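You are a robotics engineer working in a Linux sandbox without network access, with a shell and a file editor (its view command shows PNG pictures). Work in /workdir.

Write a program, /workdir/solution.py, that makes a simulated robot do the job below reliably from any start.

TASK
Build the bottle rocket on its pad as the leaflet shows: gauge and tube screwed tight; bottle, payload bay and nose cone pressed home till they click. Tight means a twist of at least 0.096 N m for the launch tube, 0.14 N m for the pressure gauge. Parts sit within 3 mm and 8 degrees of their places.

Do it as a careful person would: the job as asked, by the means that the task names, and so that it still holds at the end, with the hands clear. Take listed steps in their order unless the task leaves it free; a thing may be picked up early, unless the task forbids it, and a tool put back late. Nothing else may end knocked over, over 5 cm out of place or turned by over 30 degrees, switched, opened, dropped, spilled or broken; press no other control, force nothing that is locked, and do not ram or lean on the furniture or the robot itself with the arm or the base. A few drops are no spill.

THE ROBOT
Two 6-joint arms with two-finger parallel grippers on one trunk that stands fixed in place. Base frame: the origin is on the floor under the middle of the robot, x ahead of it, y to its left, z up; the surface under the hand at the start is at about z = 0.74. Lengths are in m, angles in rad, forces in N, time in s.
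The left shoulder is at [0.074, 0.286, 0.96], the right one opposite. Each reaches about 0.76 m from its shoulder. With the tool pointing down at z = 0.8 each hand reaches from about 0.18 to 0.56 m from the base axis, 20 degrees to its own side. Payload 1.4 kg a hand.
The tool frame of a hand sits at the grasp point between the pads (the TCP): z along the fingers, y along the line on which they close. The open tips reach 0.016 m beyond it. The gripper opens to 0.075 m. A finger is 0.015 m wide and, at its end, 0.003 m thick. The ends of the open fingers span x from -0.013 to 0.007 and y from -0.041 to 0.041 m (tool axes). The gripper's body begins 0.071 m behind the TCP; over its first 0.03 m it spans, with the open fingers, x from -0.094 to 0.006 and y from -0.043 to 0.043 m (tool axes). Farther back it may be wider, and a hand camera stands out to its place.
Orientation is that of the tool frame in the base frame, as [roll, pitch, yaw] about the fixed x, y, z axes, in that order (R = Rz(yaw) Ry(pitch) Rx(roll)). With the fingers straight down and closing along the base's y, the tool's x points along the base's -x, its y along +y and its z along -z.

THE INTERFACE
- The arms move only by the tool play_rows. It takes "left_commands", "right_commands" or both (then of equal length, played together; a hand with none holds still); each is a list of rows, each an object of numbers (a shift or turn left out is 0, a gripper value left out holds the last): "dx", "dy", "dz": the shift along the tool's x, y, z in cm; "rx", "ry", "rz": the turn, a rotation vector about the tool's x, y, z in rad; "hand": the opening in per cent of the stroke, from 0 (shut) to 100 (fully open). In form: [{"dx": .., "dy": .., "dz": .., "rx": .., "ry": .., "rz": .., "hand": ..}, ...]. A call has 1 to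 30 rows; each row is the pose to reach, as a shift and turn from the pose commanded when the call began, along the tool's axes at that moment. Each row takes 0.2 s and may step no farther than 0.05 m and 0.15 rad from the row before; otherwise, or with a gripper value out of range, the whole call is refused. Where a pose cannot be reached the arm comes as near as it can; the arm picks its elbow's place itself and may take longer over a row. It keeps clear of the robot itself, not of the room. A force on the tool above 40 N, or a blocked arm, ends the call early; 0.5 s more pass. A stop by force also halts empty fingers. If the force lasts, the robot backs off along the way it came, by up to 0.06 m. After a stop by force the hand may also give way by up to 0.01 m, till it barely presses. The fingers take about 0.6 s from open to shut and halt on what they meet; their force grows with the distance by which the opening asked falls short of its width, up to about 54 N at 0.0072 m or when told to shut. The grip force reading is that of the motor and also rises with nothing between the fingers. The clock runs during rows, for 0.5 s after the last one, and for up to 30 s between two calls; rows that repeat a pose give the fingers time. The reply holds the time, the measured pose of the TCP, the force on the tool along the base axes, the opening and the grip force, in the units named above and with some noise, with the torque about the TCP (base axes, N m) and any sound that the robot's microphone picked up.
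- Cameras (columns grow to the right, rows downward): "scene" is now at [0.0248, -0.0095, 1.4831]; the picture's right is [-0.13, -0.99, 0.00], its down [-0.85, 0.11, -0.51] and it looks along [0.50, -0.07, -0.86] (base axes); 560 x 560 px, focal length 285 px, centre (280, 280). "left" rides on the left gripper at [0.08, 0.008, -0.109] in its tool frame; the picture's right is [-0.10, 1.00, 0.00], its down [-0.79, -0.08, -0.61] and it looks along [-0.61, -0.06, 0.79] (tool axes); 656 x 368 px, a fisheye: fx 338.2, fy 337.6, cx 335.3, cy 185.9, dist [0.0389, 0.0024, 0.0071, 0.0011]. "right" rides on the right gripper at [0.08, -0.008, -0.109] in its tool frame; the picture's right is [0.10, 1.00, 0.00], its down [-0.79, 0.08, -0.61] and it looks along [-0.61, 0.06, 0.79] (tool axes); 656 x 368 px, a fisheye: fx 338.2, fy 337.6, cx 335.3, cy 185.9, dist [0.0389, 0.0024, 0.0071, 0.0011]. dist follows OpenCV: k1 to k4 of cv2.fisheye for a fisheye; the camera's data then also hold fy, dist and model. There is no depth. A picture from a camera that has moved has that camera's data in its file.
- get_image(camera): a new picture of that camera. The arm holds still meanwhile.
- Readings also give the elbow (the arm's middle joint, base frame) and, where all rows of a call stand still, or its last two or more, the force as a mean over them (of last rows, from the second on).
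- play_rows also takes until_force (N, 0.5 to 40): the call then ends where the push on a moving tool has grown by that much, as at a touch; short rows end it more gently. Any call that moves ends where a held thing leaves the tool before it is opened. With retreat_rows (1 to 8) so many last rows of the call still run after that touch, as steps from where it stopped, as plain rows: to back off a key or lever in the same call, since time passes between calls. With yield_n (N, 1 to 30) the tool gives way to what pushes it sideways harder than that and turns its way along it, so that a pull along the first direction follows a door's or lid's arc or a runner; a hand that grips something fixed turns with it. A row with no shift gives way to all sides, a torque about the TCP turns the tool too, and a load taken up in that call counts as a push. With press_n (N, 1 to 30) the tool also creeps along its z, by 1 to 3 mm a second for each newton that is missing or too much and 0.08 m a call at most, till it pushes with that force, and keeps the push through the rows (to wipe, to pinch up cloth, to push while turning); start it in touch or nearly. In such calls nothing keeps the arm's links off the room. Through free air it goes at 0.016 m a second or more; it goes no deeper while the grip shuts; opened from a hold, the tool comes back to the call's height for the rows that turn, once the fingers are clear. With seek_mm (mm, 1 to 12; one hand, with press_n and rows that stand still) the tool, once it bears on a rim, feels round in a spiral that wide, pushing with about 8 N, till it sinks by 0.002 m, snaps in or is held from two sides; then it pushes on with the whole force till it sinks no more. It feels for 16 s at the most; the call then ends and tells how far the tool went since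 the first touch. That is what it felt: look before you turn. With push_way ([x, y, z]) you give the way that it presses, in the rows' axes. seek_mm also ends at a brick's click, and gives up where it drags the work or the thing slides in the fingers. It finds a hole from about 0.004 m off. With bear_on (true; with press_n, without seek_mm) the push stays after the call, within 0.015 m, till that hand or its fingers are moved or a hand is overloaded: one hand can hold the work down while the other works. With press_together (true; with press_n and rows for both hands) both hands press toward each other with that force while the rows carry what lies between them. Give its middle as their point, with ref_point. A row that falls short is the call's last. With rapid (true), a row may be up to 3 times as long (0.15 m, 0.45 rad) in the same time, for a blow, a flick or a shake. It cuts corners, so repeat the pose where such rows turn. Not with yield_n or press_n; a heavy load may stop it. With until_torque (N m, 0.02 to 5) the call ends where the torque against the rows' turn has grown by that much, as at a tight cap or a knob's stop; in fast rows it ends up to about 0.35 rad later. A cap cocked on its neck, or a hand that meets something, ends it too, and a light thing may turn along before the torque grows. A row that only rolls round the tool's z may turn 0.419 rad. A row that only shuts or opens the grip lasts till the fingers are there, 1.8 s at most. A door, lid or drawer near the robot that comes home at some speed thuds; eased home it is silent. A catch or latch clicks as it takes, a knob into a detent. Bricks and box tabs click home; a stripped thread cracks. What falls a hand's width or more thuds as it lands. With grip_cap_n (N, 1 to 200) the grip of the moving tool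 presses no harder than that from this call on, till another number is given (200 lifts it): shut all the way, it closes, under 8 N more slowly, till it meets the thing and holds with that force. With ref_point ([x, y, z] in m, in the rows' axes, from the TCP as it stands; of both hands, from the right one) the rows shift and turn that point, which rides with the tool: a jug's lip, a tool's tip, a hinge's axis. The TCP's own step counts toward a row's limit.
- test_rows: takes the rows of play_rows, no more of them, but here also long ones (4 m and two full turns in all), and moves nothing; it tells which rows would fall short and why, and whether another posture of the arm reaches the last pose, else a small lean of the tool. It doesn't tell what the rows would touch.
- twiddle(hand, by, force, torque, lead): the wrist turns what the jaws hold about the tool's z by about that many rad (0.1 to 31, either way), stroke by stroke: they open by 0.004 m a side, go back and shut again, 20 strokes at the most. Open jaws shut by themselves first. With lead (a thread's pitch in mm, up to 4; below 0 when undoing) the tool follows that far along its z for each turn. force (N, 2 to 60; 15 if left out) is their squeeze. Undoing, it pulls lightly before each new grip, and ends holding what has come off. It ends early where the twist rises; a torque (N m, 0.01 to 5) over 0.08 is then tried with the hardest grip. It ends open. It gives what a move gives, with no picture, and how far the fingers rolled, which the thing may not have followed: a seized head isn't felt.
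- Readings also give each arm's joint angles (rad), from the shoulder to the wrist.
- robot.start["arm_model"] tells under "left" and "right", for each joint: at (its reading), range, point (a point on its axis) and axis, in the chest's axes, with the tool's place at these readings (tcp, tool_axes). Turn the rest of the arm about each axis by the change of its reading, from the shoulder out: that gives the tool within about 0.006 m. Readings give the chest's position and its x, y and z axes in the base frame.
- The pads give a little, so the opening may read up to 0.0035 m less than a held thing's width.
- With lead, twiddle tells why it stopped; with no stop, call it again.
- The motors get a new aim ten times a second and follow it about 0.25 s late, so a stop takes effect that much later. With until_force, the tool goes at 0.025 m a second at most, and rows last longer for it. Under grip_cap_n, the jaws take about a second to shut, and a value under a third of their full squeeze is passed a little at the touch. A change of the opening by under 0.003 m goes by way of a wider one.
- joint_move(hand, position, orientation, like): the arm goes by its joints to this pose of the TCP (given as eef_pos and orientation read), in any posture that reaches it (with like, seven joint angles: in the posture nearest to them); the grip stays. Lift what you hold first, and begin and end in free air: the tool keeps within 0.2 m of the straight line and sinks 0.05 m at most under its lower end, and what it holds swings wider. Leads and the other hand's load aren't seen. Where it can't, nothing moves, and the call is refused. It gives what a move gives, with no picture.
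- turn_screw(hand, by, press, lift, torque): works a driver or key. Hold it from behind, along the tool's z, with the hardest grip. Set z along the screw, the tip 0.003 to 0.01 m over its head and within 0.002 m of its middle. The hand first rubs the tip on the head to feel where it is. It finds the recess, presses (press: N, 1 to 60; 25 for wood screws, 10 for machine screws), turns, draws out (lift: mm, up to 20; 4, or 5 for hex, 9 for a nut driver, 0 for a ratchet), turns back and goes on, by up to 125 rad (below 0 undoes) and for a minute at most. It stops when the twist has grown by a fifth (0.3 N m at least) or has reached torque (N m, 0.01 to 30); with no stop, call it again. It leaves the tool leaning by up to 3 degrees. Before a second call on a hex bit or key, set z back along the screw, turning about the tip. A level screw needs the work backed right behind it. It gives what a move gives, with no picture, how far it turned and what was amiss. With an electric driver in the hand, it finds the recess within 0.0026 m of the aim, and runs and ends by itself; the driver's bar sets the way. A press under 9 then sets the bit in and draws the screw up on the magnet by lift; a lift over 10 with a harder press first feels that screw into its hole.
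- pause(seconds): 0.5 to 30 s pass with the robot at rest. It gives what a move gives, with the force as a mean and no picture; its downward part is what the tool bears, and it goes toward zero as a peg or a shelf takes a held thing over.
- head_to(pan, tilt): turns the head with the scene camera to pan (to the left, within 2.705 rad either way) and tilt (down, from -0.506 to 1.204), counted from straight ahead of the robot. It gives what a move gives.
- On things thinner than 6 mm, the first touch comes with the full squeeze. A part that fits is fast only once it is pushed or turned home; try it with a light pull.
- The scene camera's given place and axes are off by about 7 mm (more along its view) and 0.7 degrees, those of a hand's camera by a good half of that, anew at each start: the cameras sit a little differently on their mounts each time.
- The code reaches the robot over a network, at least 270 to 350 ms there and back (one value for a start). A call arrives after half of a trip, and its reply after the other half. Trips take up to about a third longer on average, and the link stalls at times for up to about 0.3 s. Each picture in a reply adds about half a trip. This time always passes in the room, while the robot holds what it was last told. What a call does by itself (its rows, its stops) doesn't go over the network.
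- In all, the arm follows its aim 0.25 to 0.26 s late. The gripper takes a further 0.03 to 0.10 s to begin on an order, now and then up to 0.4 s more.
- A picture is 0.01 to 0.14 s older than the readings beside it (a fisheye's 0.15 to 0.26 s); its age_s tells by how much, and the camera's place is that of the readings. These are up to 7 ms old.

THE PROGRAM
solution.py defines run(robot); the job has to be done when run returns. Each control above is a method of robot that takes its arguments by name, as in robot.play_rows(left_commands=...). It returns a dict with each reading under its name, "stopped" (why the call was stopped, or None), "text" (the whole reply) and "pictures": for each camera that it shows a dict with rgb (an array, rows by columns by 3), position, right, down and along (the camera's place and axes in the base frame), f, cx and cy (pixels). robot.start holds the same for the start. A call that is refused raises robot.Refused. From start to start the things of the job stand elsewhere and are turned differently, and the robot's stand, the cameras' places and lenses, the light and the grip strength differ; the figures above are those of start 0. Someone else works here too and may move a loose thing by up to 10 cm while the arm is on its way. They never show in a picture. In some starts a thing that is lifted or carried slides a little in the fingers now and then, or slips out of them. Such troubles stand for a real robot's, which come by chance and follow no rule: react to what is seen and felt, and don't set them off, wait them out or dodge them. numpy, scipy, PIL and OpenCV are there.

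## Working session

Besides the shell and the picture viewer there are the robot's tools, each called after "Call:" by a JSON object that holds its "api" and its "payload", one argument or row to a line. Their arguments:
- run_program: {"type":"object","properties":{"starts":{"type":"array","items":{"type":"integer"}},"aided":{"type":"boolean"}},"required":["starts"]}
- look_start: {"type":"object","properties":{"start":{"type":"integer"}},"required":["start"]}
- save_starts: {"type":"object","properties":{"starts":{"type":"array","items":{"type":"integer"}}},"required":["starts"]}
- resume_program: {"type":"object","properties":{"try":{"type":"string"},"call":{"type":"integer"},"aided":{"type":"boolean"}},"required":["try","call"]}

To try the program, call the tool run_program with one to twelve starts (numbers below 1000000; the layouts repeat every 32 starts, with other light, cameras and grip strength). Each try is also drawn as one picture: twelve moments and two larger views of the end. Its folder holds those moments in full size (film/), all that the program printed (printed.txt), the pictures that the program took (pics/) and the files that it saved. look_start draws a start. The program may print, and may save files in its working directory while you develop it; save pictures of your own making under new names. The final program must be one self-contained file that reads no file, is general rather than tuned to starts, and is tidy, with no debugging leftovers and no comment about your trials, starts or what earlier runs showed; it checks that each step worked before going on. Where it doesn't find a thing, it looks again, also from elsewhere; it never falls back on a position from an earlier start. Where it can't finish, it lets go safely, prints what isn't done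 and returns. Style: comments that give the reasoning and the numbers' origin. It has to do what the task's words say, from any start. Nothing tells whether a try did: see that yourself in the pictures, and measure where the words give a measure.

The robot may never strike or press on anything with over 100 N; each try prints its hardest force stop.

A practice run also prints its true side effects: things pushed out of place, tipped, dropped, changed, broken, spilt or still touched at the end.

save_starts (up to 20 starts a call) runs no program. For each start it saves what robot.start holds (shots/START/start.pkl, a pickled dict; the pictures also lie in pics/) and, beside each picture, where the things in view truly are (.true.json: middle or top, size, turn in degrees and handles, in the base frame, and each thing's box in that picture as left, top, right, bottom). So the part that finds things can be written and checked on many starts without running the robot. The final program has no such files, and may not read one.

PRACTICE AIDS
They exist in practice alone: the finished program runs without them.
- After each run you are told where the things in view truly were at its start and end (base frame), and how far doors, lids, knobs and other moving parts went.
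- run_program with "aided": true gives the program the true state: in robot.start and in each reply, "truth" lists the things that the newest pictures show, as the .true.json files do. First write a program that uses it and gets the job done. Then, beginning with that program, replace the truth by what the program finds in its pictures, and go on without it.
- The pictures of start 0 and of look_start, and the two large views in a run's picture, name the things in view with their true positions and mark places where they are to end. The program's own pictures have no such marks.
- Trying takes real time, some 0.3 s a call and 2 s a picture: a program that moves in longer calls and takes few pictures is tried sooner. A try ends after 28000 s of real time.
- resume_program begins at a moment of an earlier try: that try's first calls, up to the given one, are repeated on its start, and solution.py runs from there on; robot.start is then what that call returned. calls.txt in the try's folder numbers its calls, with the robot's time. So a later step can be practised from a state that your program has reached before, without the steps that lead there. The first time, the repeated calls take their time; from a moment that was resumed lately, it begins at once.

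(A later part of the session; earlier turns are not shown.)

```bash
cd /workdir && ls -la src && cat src/a_base.py src/b_shape.py
```

```text
total 88
drwxr-xr-x  2 agent agent  4096 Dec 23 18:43 .
drwxr-xr-x 11 agent agent  4096 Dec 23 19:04 ..
-rw-r--r--  1 agent agent  3472 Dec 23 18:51 a_base.py
-rw-r--r--  1 agent agent  8086 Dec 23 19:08 b_shape.py
-rw-r--r--  1 agent agent  6451 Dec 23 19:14 c_parts.py
-rw-r--r--  1 agent agent  3209 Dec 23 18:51 d_arm_model.py
-rw-r--r--  1 agent agent  7063 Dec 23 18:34 e_world.py
-rw-r--r--  1 agent agent 12250 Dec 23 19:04 f_view.py
-rw-r--r--  1 agent agent 16323 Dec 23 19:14 g_sight.py
-rw-r--r--  1 agent agent  6907 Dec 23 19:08 h_space.py
-rw-r--r--  1 agent agent  3851 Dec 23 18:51 i_arm.py
-rw-r--r--  1 agent agent  3076 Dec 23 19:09 k_job.py
-rw-r--r--  1 agent agent  1653 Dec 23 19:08 shades.txt
import functools
import itertools
import math
import operator
from dataclasses import dataclass

import cv2
import numpy as np
from scipy.sparse.csgraph import dijkstra
from scipy.spatial import ConvexHull
from scipy.spatial.transform import Rotation

MM = 1e-3
DEG = math.pi / 180
TURN = 2 * math.pi
TABLE = 0.74
UP = np.array([0.0, 0.0, 1.0])


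class Trouble(Exception):
    """A step did not go as planned; it may be tried again."""


# ---------------------------------------------------------------------------
# Rigid motions, as 4 x 4 matrices (most helpers take stacks of them too)
# ---------------------------------------------------------------------------

def frame(p=(0, 0, 0), R=np.eye(3)):
    p = np.asarray(p, float)
    T = np.zeros(np.broadcast_shapes(p.shape[:-1], R.shape[:-2]) + (4, 4))
    T[..., :3, :3], T[..., :3, 3], T[..., 3, 3] = R, p, 1
    return T


def rot(w):
    """The rotation matrix of a rotation vector."""
    x, y, z = w
    a = math.sqrt(x * x + y * y + z * z) + 1e-12
    K = np.array([[0, -z, y], [z, 0, -x], [-y, x, 0]]) / a
    return np.eye(3) + math.sin(a) * K + (1 - math.cos(a)) * K @ K


def rot_about(k, a):
    i, j = (k + 1) % 3, (k + 2) % 3
    R = np.zeros(np.shape(a) + (3, 3))
    R[..., k, k] = 1
    R[..., i, i] = R[..., j, j] = np.cos(a)
    R[..., j, i] = np.sin(a)
    R[..., i, j] = -R[..., j, i]
    return R


rot_x, rot_y, rot_z = (functools.partial(rot_about, k) for k in range(3))


def rotvec(R):
    return Rotation.from_matrix(R[..., :3, :3]).as_rotvec()


def inv(T):
    R = T[..., :3, :3].swapaxes(-1, -2)
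    return frame(-(R @ T[..., :3, 3:])[..., 0], R)


def carry(T, points):
    points = np.asarray(points, float)
    if points.ndim == 1:
        return T[..., :3, :3] @ points + T[..., :3, 3]
    return points @ T[..., :3, :3].swapaxes(-1, -2) + T[..., None, :3, 3]


def nudged(T, d):
    """T shifted by d[:3] and turned about its own origin by d[3:], both in the outer axes."""
    return frame(T[..., :3, 3] + d[:3], rot(d[3:]) @ T[..., :3, :3])


def offset(A, B):
    """The d for which nudged(A, d) is B."""
    return np.r_[B[:3, 3] - A[:3, 3], rotvec(B[:3, :3] @ A[:3, :3].T)]


def shifted(T, d):
    return frame(T[..., :3, 3] + d, T[..., :3, :3])


def swung(T, centre, R):
    """T turned by R about a point."""
    return frame(centre - R @ centre, R) @ T


def norm(v):
    return np.sqrt((np.asarray(v) ** 2).sum(-1))


def unit(v):
    return v / (norm(v)[..., None] + 1e-12)


def wrap(a, period=TURN):
    return (a + period / 2) % period - period / 2


def heading(v):
    return np.arctan2(v[..., 1], v[..., 0])


def level(a):
    return np.stack([np.cos(a), np.sin(a), np.zeros_like(a)], -1)


def lean(T):
    return math.acos(np.clip(T[2, 2], -1, 1))


def onto(a, b):
    """The smallest rotation that takes the direction a to b."""
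    axis = np.cross(a, b)
    return rot(unit(axis) * math.atan2(norm(axis), np.dot(a, b)))


def twists(axes, points):
    """Columns (shift of the world's origin, turn) of unit turns about the given lines."""
    return np.hstack([np.cross(points, axes), axes]).T


def pose_twists(origin, axes=np.eye(3)):
    """The twists of three shifts along, and three turns about, the columns of axes."""
    return np.hstack([np.vstack([axes, np.zeros((3, 3))]), twists(axes.T, origin)])


def six(*values):
    """Three lengths in mm and three angles in degrees, in m and rad."""
    return np.array(values) * np.repeat([MM, DEG], 3)


# ---------------------------------------------------------------------------
# Shapes: turned profiles and convex blocks, with their edges and a ray caster
# ---------------------------------------------------------------------------

class Shape:
    """A solid in its own frame. Lengths are given in mm and kept in m."""

    def __init__(self):
        self.paint = []     # the colour of each face
        self.cones = []     # x, y, r0, z0, r1, z1, face
        self.blocks = []    # planes, faces
        self.marks = []     # points and tangents along the sharp edges
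        self.corners = []
        self.bulk = []      # what to keep clear of: middle, half sizes, radius of rounding

    def _face(self, colour):
        self.paint.append(COLOURS.index(colour))
        return len(self.paint) - 1

    def turned(self, colour, profile, at=(0, 0), soft=()):
        """Add a profile of (r, z) or (r, z, colour from here on), turned about an upright axis.

        The corners listed in soft, and those of under 25 degrees, show no edge."""
        x, y = np.array(at) * MM
        rz = np.array([p[:2] for p in profile], float) * MM
        way = unit(np.diff(rz, axis=0))
        for i, (r, z) in enumerate(rz):
            repaint = len(profile[i]) > 2
            colour = profile[i][2] if repaint else colour
            sharp = repaint or i in (0, len(way)) or way[i - 1] @ way[i] < 0.9
            if i < len(way):
                face = self._face(colour) if sharp else face
                self.cones.append([x, y, r, z, *rz[i + 1], face])
            a = np.linspace(0, TURN, 8 * math.ceil(r / (1.3 * MM)), endpoint=False)
            c, s = np.cos(a), np.sin(a)
            ring = np.c_[x + r * c, y + r * s, z + 0 * a, -s, c, 0 * a]
            self.corners.append(ring[::max(1, len(a) // 16), :3] if r else [[x, y, z]])
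            if sharp and i not in soft:
                self.marks.append(ring)
        return self

    def block(self, colour, corners, place=None, edges=True):
        """Add the convex hull of some corners."""
        corners = np.array(corners, float) * MM
        hull = ConvexHull(corners, qhull_options='Qt C-1e-5')
        planes, members = [], []
        for plane, triangle in zip(hull.equations, hull.simplices):
            same = [i for i, p in enumerate(planes) if p[:3] @ plane[:3] > 0.9995]
            if same:
                members[same[0]] |= set(triangle)
            else:
                planes.append(plane)
                members.append(set(triangle))
        planes = np.array(planes)
        if place is not None:
            corners = carry(place, corners)
            planes = planes @ inv(place)
        self.blocks.append((planes, np.array([self._face(colour) for _ in planes])))
        self.corners.append(corners)
        pairs = {tuple(sorted(a & b)) for a, b in itertools.combinations(members, 2)}
        for pair in sorted(p for p in pairs if len(p) == 2 and edges):
            a, b = corners[list(pair)]
            n = math.ceil(norm(b - a) / MM)
            along = (np.arange(n)[:, None] + 0.5) / n
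            self.marks.append(np.hstack([a + along * (b - a), np.tile(unit(b - a), (n, 1))]))
        return self

    def box(self, colour, xs, ys, zs, **more):
        return self.block(colour, list(itertools.product(xs, ys, zs)), **more)

    def solid(self, xs, ys, zs, r=0):
        """Add an upright box, widened all round by r, to what the arms keep clear of."""
        spans = np.array([xs, ys, zs], float) * MM
        self.bulk.append([*spans.mean(1), *np.ptp(spans, axis=1) / 2, r * MM])
        return self

    def post(self, r, z0, z1):
        return self.solid((0, 0), (0, 0), (z0, z1), r)

    def done(self):
        self.paint = np.array(self.paint)
        self.cones = np.array(self.cones).reshape(-1, 7)
        self.marks = np.vstack(self.marks + [np.zeros((0, 6))])
        self.corners = np.vstack(self.corners)
        self.bulk = np.array(self.bulk).reshape(-1, 7)
        self.low, self.high = self.corners.min(0), self.corners.max(0)
        self.centre = (self.low + self.high) / 2
        self.radius = norm(self.corners - self.centre).max() * 1.03
        skin = [np.zeros((0, 3))]       # points all round the bulk
        for *middle, hx, hy, hz, r in self.bulk:
            rim = r * level(np.arange(10) * TURN / 10) if r else np.array(
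                [(a * hx, b * hy, 0) for a in (-1, 0, 1) for b in (-1, 1)])
            skin += [rim + middle + z * UP for z in np.linspace(-hz, hz, 2 + int(hz / 0.015))]
        self.skin = np.vstack(skin)
        return self

    def distance(self, points):
        """From each point to the bulk; below 0 inside it."""
        bulk = self.bulk
        out = abs(points[:, None] - bulk[:, :3]) - bulk[:, 3:6]
        side = norm(np.maximum(out[..., :2], 0)) + np.minimum(out[..., :2].max(-1), 0) - bulk[:, 6]
        top = out[..., 2]
        return (np.hypot(np.maximum(side, 0), np.maximum(top, 0))
                + np.minimum(np.maximum(side, top), 0)).min(1)

    def edges(self, eye):
        """Points and tangents, about 1 mm apart, of all that may show as an edge from eye."""
        out = [self.marks]
        for x, y, r0, z0, r1, z1, _ in self.cones:
            if abs(z1 - z0) < 1.1 * MM:
                continue
            # A cone's outline is the pair of its lines whose tangent plane holds the eye.
            reach = r0 + (r1 - r0) / (z1 - z0) * (eye[2] - z0)
            away = math.hypot(eye[0] - x, eye[1] - y)
            if abs(reach) >= away:
                continue
            n = math.ceil(math.hypot(r1 - r0, z1 - z0) / MM)
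            along = (np.arange(n)[:, None] + 0.5) / n
            for sign in (-1, 1):
                way = level(heading(eye[:2] - [x, y]) + sign * math.acos(reach / away))
                a, b = r0 * way + [x, y, z0], r1 * way + [x, y, z1]
                out.append(np.hstack([a + along * (b - a), np.tile(unit(b - a), (n, 1))]))
        return np.vstack(out)

    def cast(self, eye, rays, R):
        """Which unit rays may meet this shape, how far along they do, and on which face.

        eye is in the shape's frame, the rays are in axes in which the shape is turned by R."""
        to = self.centre - eye
        gap = to @ to - self.radius ** 2
        near = np.flatnonzero(rays @ (R @ to) > (math.sqrt(gap) if gap > 0 else -9))
        if not len(near):
            return near, np.zeros(0), near
        d = rays[near] @ R
        hits, faces = [], []
        with np.errstate(divide='ignore', invalid='ignore'):
            if len(self.cones):
                x, y, r0, z0, r1, z1, ids = self.cones.T
                dx, dy, dz = d.T[:, :, None]
                ox, oy, oz = eye[0] - x, eye[1] - y, eye[2] - z0
                flat = z1 == z0
                k = (r1 - r0) / (z1 - z0)
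                reach = r0 + k * oz
                a = dx * dx + dy * dy - (k * dz) ** 2
                b = ox * dx + oy * dy - reach * k * dz
                root = np.sqrt(b * b - a * (ox * ox + oy * oy - reach * reach))
                for sign in (-1, 1):
                    t = np.where(flat, -oz / dz, (sign * root - b) / a)
                    share = np.where(flat, (np.hypot(ox + t * dx, oy + t * dy) - r0) / (r1 - r0),
                                     (oz + t * dz) / (z1 - z0))
                    hits.append(np.where((t > 0) & (share >= 0) & (share <= 1), t, np.inf))
                    faces.append(np.broadcast_to(ids.astype(int), t.shape))
            for planes, ids in self.blocks:
                slope = d @ planes[:, :3].T
                t = -(planes[:, :3] @ eye + planes[:, 3]) / slope
                enter = np.where(slope < 0, t, -np.inf)
                first, last = enter.max(1), np.where(slope >= 0, t, np.inf).min(1)
                hits.append(np.where((first < last) & (first > 0), first, np.inf)[:, None])
                faces.append(ids[enter.argmax(1)][:, None])
        hits, faces = np.hstack(hits), np.hstack(faces)
        best = np.arange(len(near)), hits.argmin(1)
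        return near, hits[best], faces[best]
```

```bash
cd /workdir && cat src/c_parts.py src/d_arm_model.py
```

```text
# ---------------------------------------------------------------------------
# The things on the table and the robot's own body, as measured from pictures
# ---------------------------------------------------------------------------

# Each part's frame has its origin in the middle of its foot (a fin's: under the back of its
# T-shaped root, x toward the tip). The colour 'any' stands for what is clear or has no one colour.
COLOURS = ['table', 'green', 'red', 'yellow', 'blue', 'orange', 'wood', 'white', 'grey', 'lead',
           'black', 'brass', 'paper', 'hand', 'any']
ANY = COLOURS.index('any')
PAD_TOP = 22 * MM
SOCKET_PLACE, STUD_PLACE = (-0.028, -0.001, PAD_TOP), (0.0835, -0.0365, PAD_TOP)
RACK_SLOTS = [frame([-0.0255, y, 0.006]) for y in (-0.063, -0.021, 0.021, 0.063)]
STAND_HOLE = frame([-0.05, 0, 0.006])
RAILS = [frame(0.0305 * level(k * TURN / 4) + 0.0115 * UP, rot_z(k * TURN / 4)) for k in range(4)]


def ring(colour, inner, outer, height):
    profile = [(inner, 0), (outer, 0), (outer, height), (inner, height), (inner, 0)]
    return Shape().turned(colour, profile, soft=[4]).post(outer, 0, height)


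def can_shape():
    can = Shape().turned('blue', [(19.4, 0), (29.7, 0), (29.7, 63), (27.8, 63), (27.8, 12),
                                  (19.4, 2), (19.4, 0)], soft=[4, 5])
    for k, s in itertools.product(range(4), (-1, 1)):
        place = frame(R=rot_z(k * TURN / 4))
        can.box('blue', (28.5, 38), (s * 5.6, s * 8), (8, 55.8), place=place)
        can.box('blue', (35.1, 37.99), (s * 2.65, s * 6), (8.01, 55.79), place=place)
    return can.post(30, 0, 63).solid((-38, 38), (-8, 8), (8, 56)).solid((-8, 8), (-38, 38), (8, 56))


def fin_shape():
    blade = [(3, 0), (55.1, 0), (55.1, 21.2), (11.9, 64), (3, 64)]
    fin = Shape().box('red', (0, 4.1), (-5, 5), (0, 64)).solid((0, 4), (-5, 5), (0, 64))
    for x, z in (55, 26), (45, 37), (34, 48), (23, 58), (13, 64):
        fin.solid((0, x), (-2, 2), (0, z))
    return fin.block('red', [(x, y, z) for x, z in blade for y in (-2, 2)])


def rack_shape():
    rack = Shape().box('wood', (-42, 42), (-80.5, 80.5), (0, 5.5))
    for slot, s in itertools.product(RACK_SLOTS, (-1, 1)):
        rack.box('wood', (9, 51), (s * 2.5, s * 7), (-1, 9), place=slot, edges=False)
    return rack.solid((-42, 42), (-81, 81), (0, 6)).solid((-17, 26), (-70, 70), (0, 15))


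def leaflet_shape():
    """A card that leans back on a folded foot; x runs along it, y away from its reader."""
    slope = frame(R=rot_x(-0.5))
    sheet = (Shape().box('paper', (-210, 210), (0, 2), (0, 302), place=slope)
             .box('green', (94, 191), (-0.2, 1), (18, 75), place=slope))
    for z in range(0, 260, 20):
        sheet.solid((-215, 215), (0.54 * z - 3, 190), (z, z + 20))
    return sheet


SHAPES = {name: shape.done() for name, shape in dict(
    pad=Shape().box('green', (-113, 113), (-70, 70), (0, 20.5))
    .solid((-113, 113), (-70, 70), (0, 22)).solid((113, 133), (-30, 30), (0, 16)),
    socket=Shape().turned('grey', [(16.1, -1), (16.1, 20), (11.7, 20), (10.2, 18), (10.2, 2),
                                   (0, 2)], soft=[4]).post(16, 0, 20),
    stud=Shape().turned('brass', [(5, -1), (5, 9), (4, 10), (0, 10)], soft=[1]).post(6, 0, 12),
    rack=rack_shape(),
    stand=Shape().box('wood', (-85.5, 85.5), (-32, 32), (0, 22))
    .solid((-86, 86), (-32, 32), (0, 22)),
    leaflet=leaflet_shape(),
    gauge=Shape().turned('brass', [(0, 0), (11.5, 0), (11.5, 13.2, 'black'), (19.7, 13.2),
                                   (19.7, 28), (18, 28, 'white'), (0, 28)])
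    .post(12, 0, 13).post(20, 13, 28),
    tube=ring('white', 6.5, 10, 95),
    seal=ring('black', 10.5, 16.5, 7.4),
    collar=Shape().turned('yellow', [(17.3, 0), (29.1, 0), (29.1, 4.4), (23.9, 4.4), (23.9, 46),
                                     (17.3, 46), (17.3, 0)], soft=[6]).post(29, 0, 5).post(24, 0, 46),
    can=can_shape(),
    fin=fin_shape(),
    bottle=Shape().turned('any', [(13, 0), (13, 9.6, 'red'), (13, 15.3, 'any'), (15, 18), (13, 22),
                                  (25, 60), (26, 78.3, 'red'), (26, 87.3, 'any'), (26, 94.8, 'red'),
                                  (26, 103.8, 'any'), (25.5, 132), (18, 139), (0, 139)])
    .post(16, 0, 40).post(26, 40, 139),
    bay=Shape().turned('white', [(0, 0), (30.2, 0), (30.2, 24), (26.2, 24), (26.2, 32.6),
                                 (23.3, 32.6), (23.3, 24), (0, 24)]).post(30, 0, 24).post(26, 0, 33),
    ballast=Shape().turned('lead', [(0, 0), (21.25, 0), (21.25, 18), (14.5, 18), (14.5, 12.9),
                                    (0, 12.9)]).post(21.3, 0, 18),
    chute=Shape().turned('orange', [(0, 0), (10.7, 0), (13.6, 2.9), (13.6, 14.9, 'white'),
                                    (13.6, 19.5, 'orange'), (13.6, 31.1), (10.7, 34), (0, 34)])
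    .post(14, 0, 34),
    nose=Shape().turned('red', [(0, 0), (29.1, 0), (29.2, 20), (29.6, 35), (28.3, 50), (24.5, 62),
                                (17.7, 75), (11, 84), (5.7, 90.5), (0, 93)])
    .post(29.6, 0, 56).post(24, 0, 72).post(15, 0, 87).post(6, 0, 93),
).items()}

# A finger's cross-sections from the tip back: z, x of its front and back, y of its inner and
# outer face at the front, y of its outer face at the back; y counts from where the pads meet.
FINGER = np.array([(15.0, 6.6, -5.7, 0.0, 2.65, 2.65),
                   (-12.1, 6.5, -28.4, 0.65, 7.6, 5.0),
                   (-50.5, 6.7, -64.7, 3.7, 23.3, 9.0),
                   (-60.0, 4.5, -80.0, 4.5, 25.2, 12.0)])


def finger_shape(side):
    finger = Shape()
    rings = [[(front, side * inner, z), (front, side * outer, z), (back, side * inner, z),
              (back, side * thin, z)] for z, front, back, inner, outer, thin in FINGER]
    for a, b in zip(rings, rings[1:]):
        finger.block('hand', a + b)
    return finger.done()


FINGERS = {side: finger_shape(side) for side in (-1, 1)}
# The gripper's body with its slides, its motor, and the camera on its stalk, in the tool's frame.
PALM = (Shape().box('any', (-94, 8), (-58, 58), (-101, -61))
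        .box('any', (-80, -8), (-36, 36), (-200, -101))
        .box('any', (-10, 66), (-12, 12), (-135, -112)).done())
CAMERA_CASE = Shape().box('any', (62, 100), (-24, 24), (-132, -92)).done()
TRUNK = (Shape().box('any', (-80, 160), (-435, 435), (795, 857))
         .solid((-80, 165), (-440, 440), (790, 862)).post(60, 857, 1500).done())
LINK = Shape().turned('any', [(0, -50), (56, -50), (56, 310), (0, 310)]).done()


# ---------------------------------------------------------------------------
# The arms' kinematics
# ---------------------------------------------------------------------------

# Link lengths and joint ranges are those of robot.start["arm_model"]. The angles here are the
# right arm's six moving joints; the left arm is the same arm on the other side.
DOWN = np.diag([-1.0, 1.0, -1.0])
UPPER_ARM, FOREARM, WRIST_LINK = 0.264, np.array([0.245, 0, 0.06]), 0.074
WRIST = np.array([-0.044, 0, -0.1663])      # where the last two axes meet, in the tool's frame
# The elbow is kept from straightening fully, and from folding the hand into the upper arm.
JOINT_LOW = np.array([-1.9, -1.51, 0.36, -1.51, 0.35, -2.03])
JOINT_HIGH = np.array([1.9, 2.03, 2.66, 1.51, 2.79, 2.03])


def shoulder(side):
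    return np.array([0.06, 0.3 * side, 0.96])


def pointing(yaw, tilt):
    """The tool's axes with the fingers leaning from straight down by tilt, toward yaw."""
    return rot_z(yaw) @ rot_y(-tilt) @ DOWN


def forward(side, q):
    """A point on each joint's axis, these axes, and the tool's pose."""
    q = np.moveaxis(q, -1, 0)
    R0 = rot_z(q[0])
    R1, R2 = R0 @ rot_y(q[1]), R0 @ rot_y(q[1] + q[2] - TURN / 4)
    R3 = R0 @ rot_y(q[1] + q[2] + q[3] - TURN / 2)
    R4 = R3 @ rot_x(TURN / 4 - q[4])
    R5 = R4 @ rot_z(-q[5]) @ DOWN
    links = [shoulder(side) + 0 * R0[..., 0], 0.02 * R0[..., 0], UPPER_ARM * R1[..., 2],
             R2 @ FOREARM, -WRIST_LINK * R3[..., 2], 0 * R0[..., 0]]
    points = np.cumsum(np.stack(links, -2), -2)
    axes = np.stack([R0[..., 2], R0[..., 1], R0[..., 1], R0[..., 1], -R3[..., 0], R5[..., 2]], -2)
    return points, axes, frame(points[..., 5, :] - R5 @ WRIST, R5)


def inverse(side, T):
    """The joint angles for a pose of the tool; out of reach, the elbow comes out straight."""
    wrist = carry(T, WRIST) - shoulder(side)
    q0 = heading(wrist)
    M = rot_z(-q0) @ T[..., :3, :3] @ DOWN
    pitch = np.arctan2(M[..., 0, 2], M[..., 2, 2])
    aside = -np.arcsin(np.clip(M[..., 1, 2], -1, 1))
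    N = rot_x(-aside) @ rot_y(-pitch) @ M
    out = norm(wrist[..., :2]) - 0.02 + WRIST_LINK * np.sin(pitch)
    high = wrist[..., 2] + WRIST_LINK * np.cos(pitch)
    a, b = UPPER_ARM, norm(FOREARM)
    bend = np.arccos(np.clip((out ** 2 + high ** 2 - a * a - b * b) / (2 * a * b), -1, 1))
    q1 = np.arctan2(out, high) - np.arctan2(b * np.sin(bend), a + b * np.cos(bend))
    q2 = bend + math.atan2(FOREARM[2], FOREARM[0])
    return np.stack([q0, q1, q2, pitch - q1 - q2 + TURN / 2, TURN / 4 - aside,
                     -heading(N[..., 0])], -1)


def slack(q):
    """How far the nearest joint is from the end of its range."""
    return np.minimum(q - JOINT_LOW, JOINT_HIGH - q).min(-1)


def weight_torques(q):
    """Roughly the torques, in N m, that the arm's own weight puts on joints 1 to 4."""
    _, q1, q2, q3, q4, _ = np.moveaxis(q, -1, 0)
    pitch = q1 + q2 + q3 - TURN / 2
    third = -np.sin(pitch) * (0.8 + 0.53 * np.sin(q4))
    second = third + 17.6 * (FOREARM[0] * np.sin(q1 + q2) - FOREARM[2] * np.cos(q1 + q2))
    return np.stack([second + 7.5 * np.sin(q1), second, third,
                     0.53 * np.cos(pitch) * np.cos(q4)], -1)
```

```bash
cd /workdir && cat src/e_world.py src/f_view.py
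```

```text
# ---------------------------------------------------------------------------
# What is where: one Kalman filter over the arms' errors, the cameras and the things
# ---------------------------------------------------------------------------

class Filter:
    def __init__(self):
        self.members = []
        self.P = np.zeros((0, 0))

    def enrol(self, member, sigma):
        """Give a member its share of the state, and return where that lies."""
        start = len(self.P)
        self.P = np.pad(self.P, (0, len(sigma)))
        self.P[start:, start:] = np.diag(np.square(sigma))
        self.members.append(member)
        return slice(start, len(self.P))

    def correct(self, step):
        for member in self.members:
            if step[member.at].any():
                member.correct(step[member.at])


class Node:
    """A frame that rides on a parent (None: the room). Its place there is being estimated."""

    def __init__(self, state, parent=None, local=np.eye(4), sigma=np.zeros(6)):
        self.state, self.parent, self.local = state, parent, local
        self.at = state.enrol(self, sigma)

    def pose(self):
        return self.parent.pose() @ self.local if self.parent else self.local

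    def place(self):
        return self.pose()[:3, 3]

    def jacobian(self):
        """The twist of this frame in the room for each unit of the state."""
        if self.parent:
            J, axes = self.parent.jacobian(), self.parent.pose()[:3, :3]
        else:
            J, axes = np.zeros((6, len(self.state.P))), np.eye(3)
        J[:, self.at] += pose_twists(self.place(), axes)
        return J

    def correct(self, step):
        self.local = nudged(self.local, step)

    def blur(self, sigma, pivot=None):
        """Allow that it has shifted, and turned about a pivot, in its parent's axes."""
        M = np.eye(6) if pivot is None else pose_twists(pivot - self.local[:3, 3])
        self.state.P[self.at, self.at] += M * np.square(sigma) @ M.T

    def put(self, parent, local, sigma, pivot=None):
        """Forget where it was."""
        self.parent, self.local = parent, local
        self.state.P[self.at] = self.state.P[:, self.at] = 0
        self.blur(sigma, pivot)


class Thing(Node):
    def __init__(self, state, kind, *where):
        super().__init__(state, *where)
        self.kind, self.shape = kind, SHAPES[kind]
        self.found = self.parent is not None
        self.built = False      # it has been fitted to the rocket
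        self.last_place = None

    def known(self):
        return self.found and (not isinstance(self.parent, Thing) or self.parent.known())

    def rides_on(self, other):
        return self is other or isinstance(self.parent, Node) and (
            self.parent is other or isinstance(self.parent, Thing) and self.parent.rides_on(other))

    def middle(self):
        return carry(self.pose(), self.shape.centre)


class Finger(Node):
    """Seeing the fingers tells how the camera sits on the hand."""

    def __init__(self, arm, side):
        self.state, self.parent, self.side = arm.state, arm, side
        self.kind, self.shape = 'finger', FINGERS[side]

    @property
    def local(self):
        return frame([0, self.side * self.parent.gap / 2, 0])

    def jacobian(self):
        return self.parent.jacobian()


class ArmModel:
    """Where an arm truly is, given its readings.

    The readings are off by an offset in each joint, by the joints' give under the arm's weight,
    by a shift and tilt of the mount, and by a small rest that changes from posture to posture."""

    TYPICAL = np.r_[np.zeros(6), 0, 0, 0.01, 0.008, np.zeros(4), -0.018, np.zeros(6)]
    DRIFT = six(0.7, 0.7, 0.7, 0.08, 0.08, 0.08)
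    SPREAD = np.r_[0.015, 0.015, 0.02, 0.04, 0.04, 0.025, 0.001, 0.0015, 0.006, 0.008,
                   0.004, 0.004, 0.005, 0.004, 0.007, DRIFT]

    def __init__(self, state, name, start):
        self.state, self.name, self.side = state, name, 1 if name == 'left' else -1
        self.errors = self.TYPICAL.copy()
        self.at = state.enrol(self, self.SPREAD)
        self.q = None
        self.read(start)
        self.fingers = [Finger(self, side) for side in (-1, 1)]
        self.camera = Node(state, self, inv(self.reading) @ camera_pose(start['pictures'][name]),
                           six(3, 2.5, 4, 0.3, 0.3, 0.3))

    def read(self, reply):
        position, angles, self.gap, self.force, self.moment = (
            np.array(reply[f'{self.name}_{key}'])
            for key in ('eef_pos', 'orientation', 'finger_gap', 'wrist_force', 'moment'))
        self.reading = frame(position, Rotation.from_euler('xyz', angles).as_matrix())
        q = inverse(self.side, self.reading)
        if self.q is not None:
            rest = slice(self.at.stop - 6, self.at.stop)
            keep = math.exp(-norm(q - self.q) / 0.4)
            self.errors[-6:] *= keep
            self.state.P[rest] *= keep
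            self.state.P[:, rest] *= keep
            self.state.P[rest, rest] += np.diag(self.DRIFT ** 2 * (1 - keep ** 2))
        self.q = q
        self.correct(0)

    def correct(self, step):
        self.errors += step
        R = rot([*self.errors[13:15], 0])
        self.mount = frame(shoulder(self.side) - R @ shoulder(self.side) + self.errors[10:13], R)
        self.points, self.axes, self.tool = self.chain(self.q)

    def bend(self, q):
        bend = np.zeros_like(q) + self.errors[:6]
        bend[..., 1:5] += self.errors[6:10] * weight_torques(q)
        return bend

    def chain(self, q):
        """As forward(), but what is true when the joints read q."""
        points, axes, tool = forward(self.side, q + self.bend(q))
        return (carry(self.mount, points), axes @ self.mount[:3, :3].T,
                nudged(self.mount @ tool, self.errors[-6:]))

    def solve(self, T):
        """What the joints have to read for the tool to be truly at T."""
        q = inverse(self.side, inv(self.mount) @ nudged(T, -self.errors[-6:]))
        return q - self.bend(q - self.bend(q))

    def pose(self):
        return self.tool

    def jacobian(self):
        J = np.zeros((6, len(self.state.P)))
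        joints = twists(self.axes, self.points)
        J[:, self.at] = np.hstack([joints, joints[:, 1:5] * weight_torques(self.q),
                                   pose_twists(self.points[0])[:, :5],
                                   pose_twists(self.tool[:3, 3])])
        return J

    def bodies(self, camera):
        """What of this arm may hide things from a camera."""
        links = [(LINK, frame(a, onto(UP, b - a))) for a, b in zip(self.points[1:3], self.points[2:4])]
        case = [] if camera is self.camera else [(CAMERA_CASE, self.tool)]
        return ([(shape, T, None) for shape, T in links + case + [(PALM, self.tool)]]
                + [(finger.shape, finger.pose(), finger) for finger in self.fingers])


def camera_pose(picture):
    return frame(picture['position'], Rotation.from_matrix(
        np.array([picture[axis] for axis in ('right', 'down', 'along')]).T).as_matrix())


# ---------------------------------------------------------------------------
# Pictures: colours, templates and edges
# ---------------------------------------------------------------------------

# A pixel is described by log(red / green), log(blue / green) and log brightness, each less the
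# table's, which takes out the light and the camera's colour cast. Each row is one shade of a
# colour: the mean of these three, their standard deviations, and their correlations.
#SHADES


def shade_weights():
    """Each shade's log likelihood, as weights on the products of a pixel's three figures."""
    rows = []
    for _, *figures in SHADES:
        mean, sigma, (ab, ac, bc) = np.reshape(figures, (3, 3))
        C = np.array([[1, ab, ac], [ab, 1, bc], [ac, bc, 1]]) * np.outer(sigma, sigma)
        M = np.c_[np.eye(3), -mean]
        Q = -0.5 * M.T @ np.linalg.inv(C) @ M
        Q[3, 3] -= 0.5 * math.log(np.linalg.det(C))
        rows.append((Q * (2 - np.eye(4)))[np.triu_indices(4)])
    return np.float32(rows)


def cast(bodies, eye, rays):
    """For each ray: the depth, the number of the body, the face and the colour that it meets."""
    depth = np.full(len(rays), 9.0)
    who, face, colour = np.full(len(rays), -1), np.zeros(len(rays), int), np.zeros(len(rays), int)
    for i, (shape, T, _) in enumerate(bodies):
        hit, d, f = shape.cast((eye - T[:3, 3]) @ T[:3, :3], rays, T[:3, :3])
        nearer = d < depth[hit]
        hit, f = hit[nearer], f[nearer]
        depth[hit], who[hit], face[hit], colour[hit] = d[nearer], i, f, shape.paint[f]
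    return depth, who, face, colour


def grid(low, counts, step):
    u, v = np.meshgrid(*(low[k] + step * np.arange(counts[k]) for k in (0, 1)))
    return np.stack([u, v], -1)


class View:
    """One picture, with its lens and the likeness of each pixel to each colour."""

    WEIGHTS = shade_weights()

    def __init__(self, picture, camera, posture):
        self.camera, self.posture = camera, posture
        self.rgb = cv2.GaussianBlur(np.float32(picture['rgb']), (0, 0), 0.7)
        self.size = np.array(self.rgb.shape[1::-1])
        self.f = np.array([picture['f'], picture.get('fy', picture['f'])])
        self.centre = np.array([picture['cx'], picture['cy']])
        self.bulge = np.r_[1, picture['dist']] if 'dist' in picture else None
        self.likeness = self.brightness = None

    def project(self, X):
        T = self.camera.pose()
        X = (X - T[:3, 3]) @ T[:3, :3]
        r = norm(X[..., :2]) + 1e-12
        a = np.minimum(np.arctan2(r, X[..., 2]), 1.45)
        out = np.tan(a) if self.bulge is None else a * np.polyval(self.bulge[::-1], a * a)
        return X[..., :2] * (out / r)[..., None] * self.f + self.centre

    def rays(self, uv):
        xy = (uv.reshape(-1, 2) - self.centre) / self.f
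        r = norm(xy) + 1e-12
        a = np.arctan(r) if self.bulge is None else r
        for _ in range(0 if self.bulge is None else 5):
            a = r / np.polyval(self.bulge[::-1], a * a)
        return np.c_[xy * (np.sin(a) / r)[:, None], np.cos(a)] @ self.camera.pose()[:3, :3].T

    def cast(self, bodies, uv):
        found = cast(bodies, self.camera.place(), self.rays(uv))
        return [a.reshape(uv.shape[:-1]) for a in found]

    def on_plane(self, uv, z):
        eye, rays = self.camera.place(), self.rays(uv)
        along = (z - eye[2]) / np.minimum(rays[:, 2], -0.02)
        return (eye + rays * along[:, None]).reshape(uv.shape[:-1] + (3,))

    def shows(self, uv, margin=0):
        return ((uv >= margin) & (uv <= self.size - 1 - margin)).all(-1)

    def scale(self, X):
        """Pixels for each metre at X."""
        return self.f[0] / norm(X - self.camera.place())

    def slopes(self, X, ways):
        """How far, in pixels along ways, the points X move for each unit of their twist."""
        moved = self.project(X + 1e-5 * np.r_[np.zeros((1, 3)), np.eye(3)][:, None])
        D = ((moved[1:] - moved[0]) * ways).sum(-1).T / 1e-5
        return np.hstack([D, np.cross(X, D)])

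    def figures(self, bodies, last):
        """Each pixel's three figures, and the table's colour that they were counted from."""
        logs = np.log(self.rgb + 8) @ np.float32([[1, 0, 1 / 3], [-1, -1, 1 / 3], [0, 1, 1 / 3]])
        uv = grid((6, 6), self.size // 12, 12)
        x, y, _ = np.moveaxis(self.on_plane(uv, TABLE), -1, 0)
        bare = logs[uv[..., 1], uv[..., 0]][
            (self.cast(bodies, uv)[1] < 0) & (x > 0.2) & (x < 0.8) & (abs(y) < 0.6)]
        # The table is the commonest greyish blue in sight.
        bare = bare[(norm(bare[:, :2] - [-0.12, 0.1]) < 0.25) & (bare[:, 1] > bare[:, 0] - 0.03)]
        table = np.median(bare, 0) if len(bare) > 40 or last is None and len(bare) else last
        if table is None:
            raise Trouble('the table is not in sight')
        return logs - table, table

    def read_colours(self, bodies, last):
        figures, table = self.figures(bodies, last)
        terms = np.vstack([figures.reshape(-1, 3).T, np.ones((1, self.size.prod()), np.float32)])
        i, j = np.triu_indices(4)
        odds = self.WEIGHTS @ (terms[i] * terms[j])
        # -2 is the log likelihood of a colour that belongs to nothing here.
        best = np.maximum(odds.max(0), -2)
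        self.likeness = np.full((len(COLOURS), self.size.prod()), 0.6, np.float16)
        for c, colour in enumerate(COLOURS[:ANY]):
            own = odds[[name == colour for name, *_ in SHADES]].max(0)
            self.likeness[c] = 1 / (1 + ((best - own) / 3) ** 2)
        self.brightness = math.exp(table[2])
        return table

    def like(self, colour, uv):
        u, v = np.moveaxis(np.clip(np.rint(uv), 0, self.size - 1).astype(int), -1, 0)
        return np.float32(self.likeness[colour, v * self.size[0] + u])

    def match(self, group, others, reach, detail=26):
        """Slide a drawing of some bodies over the picture, by up to reach pixels.

        Returns a score from -1 (not there) over 0 (can't tell) to 1, the share of the drawing
        that is in sight, the best shift, and that shift's covariance."""
        corners = np.vstack([carry(T, shape.corners) for shape, T, _ in group])
        uv = np.clip(self.project(corners), -0.3 * self.size, 1.3 * self.size)
        step = max(1.0, math.sqrt(np.ptp(uv, axis=0).prod()) / detail, reach / 24)
        n = math.ceil(reach / step)
        counts = (np.ptp(uv, axis=0) / step).astype(int) + 8 + 2 * n
        uv = grid(uv.min(0) - (n + 3) * step, counts, step)
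        inner = slice(n, counts[1] - n), slice(n, counts[0] - n)
        depth, who, _, colour = self.cast(group, uv[inner])
        behind, _, _, backdrop = self.cast(others, uv)
        drawn = (who >= 0) & (colour != ANY)
        if not drawn.any():
            return 0, 0, None, None
        clear = self.shows(uv) & (behind > depth.min())
        seen = drawn & (depth < behind[inner] + 0.002)
        share = (seen & clear[inner]).sum() / drawn.sum()
        if seen.sum() < 8:
            return 0, share, None, None
        usual = self.like(backdrop, uv)

        def slide(values, mask):
            return cv2.matchTemplate(np.float32(values * clear), np.float32(mask), cv2.TM_CCORR)

        gains = {c: self.like(c, uv) - usual for c in np.unique(colour[seen])}
        gain = sum(slide(values, seen & (colour == c)) for c, values in gains.items())
        count = slide(1, seen)
        # Its colours have to end at its outline.
        near, far = (cv2.dilate(np.uint8(who >= 0), np.ones((k, k))) for k in (3, 7))
        stray = slide(np.max([0 * usual, *gains.values()], 0), far > near) / (slide(1, far > near) + 4)
        scores = gain / np.maximum(count, max(0.5 * seen.sum(), 10)) - 0.8 * stray
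        shifts = grid((-n * step, -n * step), scores.shape[::-1], step).reshape(-1, 2)
        scores = scores.ravel()
        best = scores.argmax()
        weights = np.exp((scores - scores[best]) / 0.03)
        weights /= weights.sum()
        near_best = weights * (norm(shifts - shifts[best]) < 1.5 * step)
        shift = near_best @ shifts / near_best.sum()
        spread = (shifts - shift).T * weights @ (shifts - shift) + np.eye(2) * (1 + 0.7 * step) ** 2
        return scores[best], count.ravel()[best] / drawn.sum(), shift, spread

    def outlines(self, nodes, bodies):
        """For each node, sample the edges that ought to show: points and tangents in its own
        frame, the colours on either side, and which side is the node's (0: both)."""
        eye, drafts = self.camera.place(), []
        for node in nodes:
            T = node.pose()
            edges = node.shape.edges(carry(inv(T), eye))
            apart = max(1.0, 2.5 / (self.scale(T[:3, 3]) * MM), len(edges) / 700)
            edges = edges[np.arange(0, len(edges), apart).astype(int)]
            X, uv, normal, stretch = self.edge_places(T, edges)
            keep = self.shows(uv, 6) & (stretch > 0.35)
            drafts.append((edges[keep], norm(X - eye)[keep],
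                           uv[keep, None] + normal[keep, None] * np.c_[[-2.2, -0.5, 0.5, 2.2]]))
        hits = self.cast(bodies, np.vstack([draft[2] for draft in drafts]))
        ends = np.cumsum([len(draft[0]) for draft in drafts])[:-1]
        samples = {}
        for node, (edges, distance, _), depth, who, face, colour in zip(
                nodes, drafts, *(np.split(a, ends) for a in hits)):
            own = who[:, 1:3] == [owner for _, _, owner in bodies].index(node)
            beyond = depth[:, 1:3] - distance[:, None]
            slop = 1 / self.scale(node.place())
            in_sight = ((beyond > np.where(own, -0.01, -0.002) - 3 * slop).all(1)
                        & (own & (beyond < 0.005 + 3 * slop)).any(1))
            face = 1000 * who + face
            crease = (face[:, 1] != face[:, 2]) | (abs(beyond[:, 0] - beyond[:, 1]) > 0.008)
            alone = (face[:, 0] == face[:, 1]) & (face[:, 2] == face[:, 3])
            contrast = ((colour[:, 1] != colour[:, 2]) & (colour[:, 0] == colour[:, 1])
                        & (colour[:, 2] == colour[:, 3]))
            painted = (own & (colour[:, 1:3] != ANY)).any(1)
            keep = in_sight & painted & (contrast | crease & alone & (node.kind != 'finger'))
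            samples[node] = edges[keep], colour[keep, 1:3], (own[:, 0] * 1.0 - own[:, 1])[keep]
        return samples

    def edge_places(self, T, edges):
        X = carry(T, edges[:, :3])
        uv = self.project(X)
        along = self.project(X + edges[:, 3:] @ T[:3, :3].T * 1e-4) - uv
        return X, uv, unit(along)[:, ::-1] * [1, -1], norm(along) / (1e-4 * self.scale(X))

    def find_edges(self, uv, normal, colours, reach):
        """How far along each normal the edge is found, and how well it shows (0 to 1)."""
        pitch = 0.5 if reach < 4 else 1.0
        n = round(1 / pitch)
        s = np.arange(-reach - 4, reach + 4.01, pitch)
        line = uv[:, None] + s[:, None] * normal[:, None]
        aside = normal[:, None, ::-1] * [1, -1]
        rgb = sum(cv2.remap(self.rgb, np.float32(line + k * aside), None, cv2.INTER_LINEAR,
                            borderMode=cv2.BORDER_REPLICATE) for k in (-1, 0, 1)) / 3
        lead = self.like(colours[:, :1], line) - self.like(colours[:, 1:], line)

        def at(values, pixels):
            """The values that many pixels on from each place within reach."""
            start = round((4 + pixels) * n)
            return values[:, start:start + len(s) - 8 * n]

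        d = pitch
        before, here, after = (norm(at(rgb, k + d) - at(rgb, k - d)) / (2 * d * self.brightness)
                               for k in (-d, 0, d))
        change = sum(at(lead, -k) - at(lead, k) for k in (1, 2, 3)) / 3
        s = s[4 * n:-4 * n]
        contrast = colours[:, :1] != colours[:, 1:]
        quality = here / (here + 0.04) * np.where(contrast, np.clip(0.35 + 0.5 * change, 0.05, 1), 0.6)
        quality *= (here > before) & (here >= after) & (here > 0.015)
        best = np.arange(len(uv)), (quality * np.exp(-(s / reach) ** 2)).argmax(1)
        before, here, after = before[best], here[best], after[best]
        peak = np.clip(0.5 * (before - after) / (before - 2 * here + after - 1e-9), -0.5, 0.5)
        return s[best[1]] + pitch * peak, quality[best]
```

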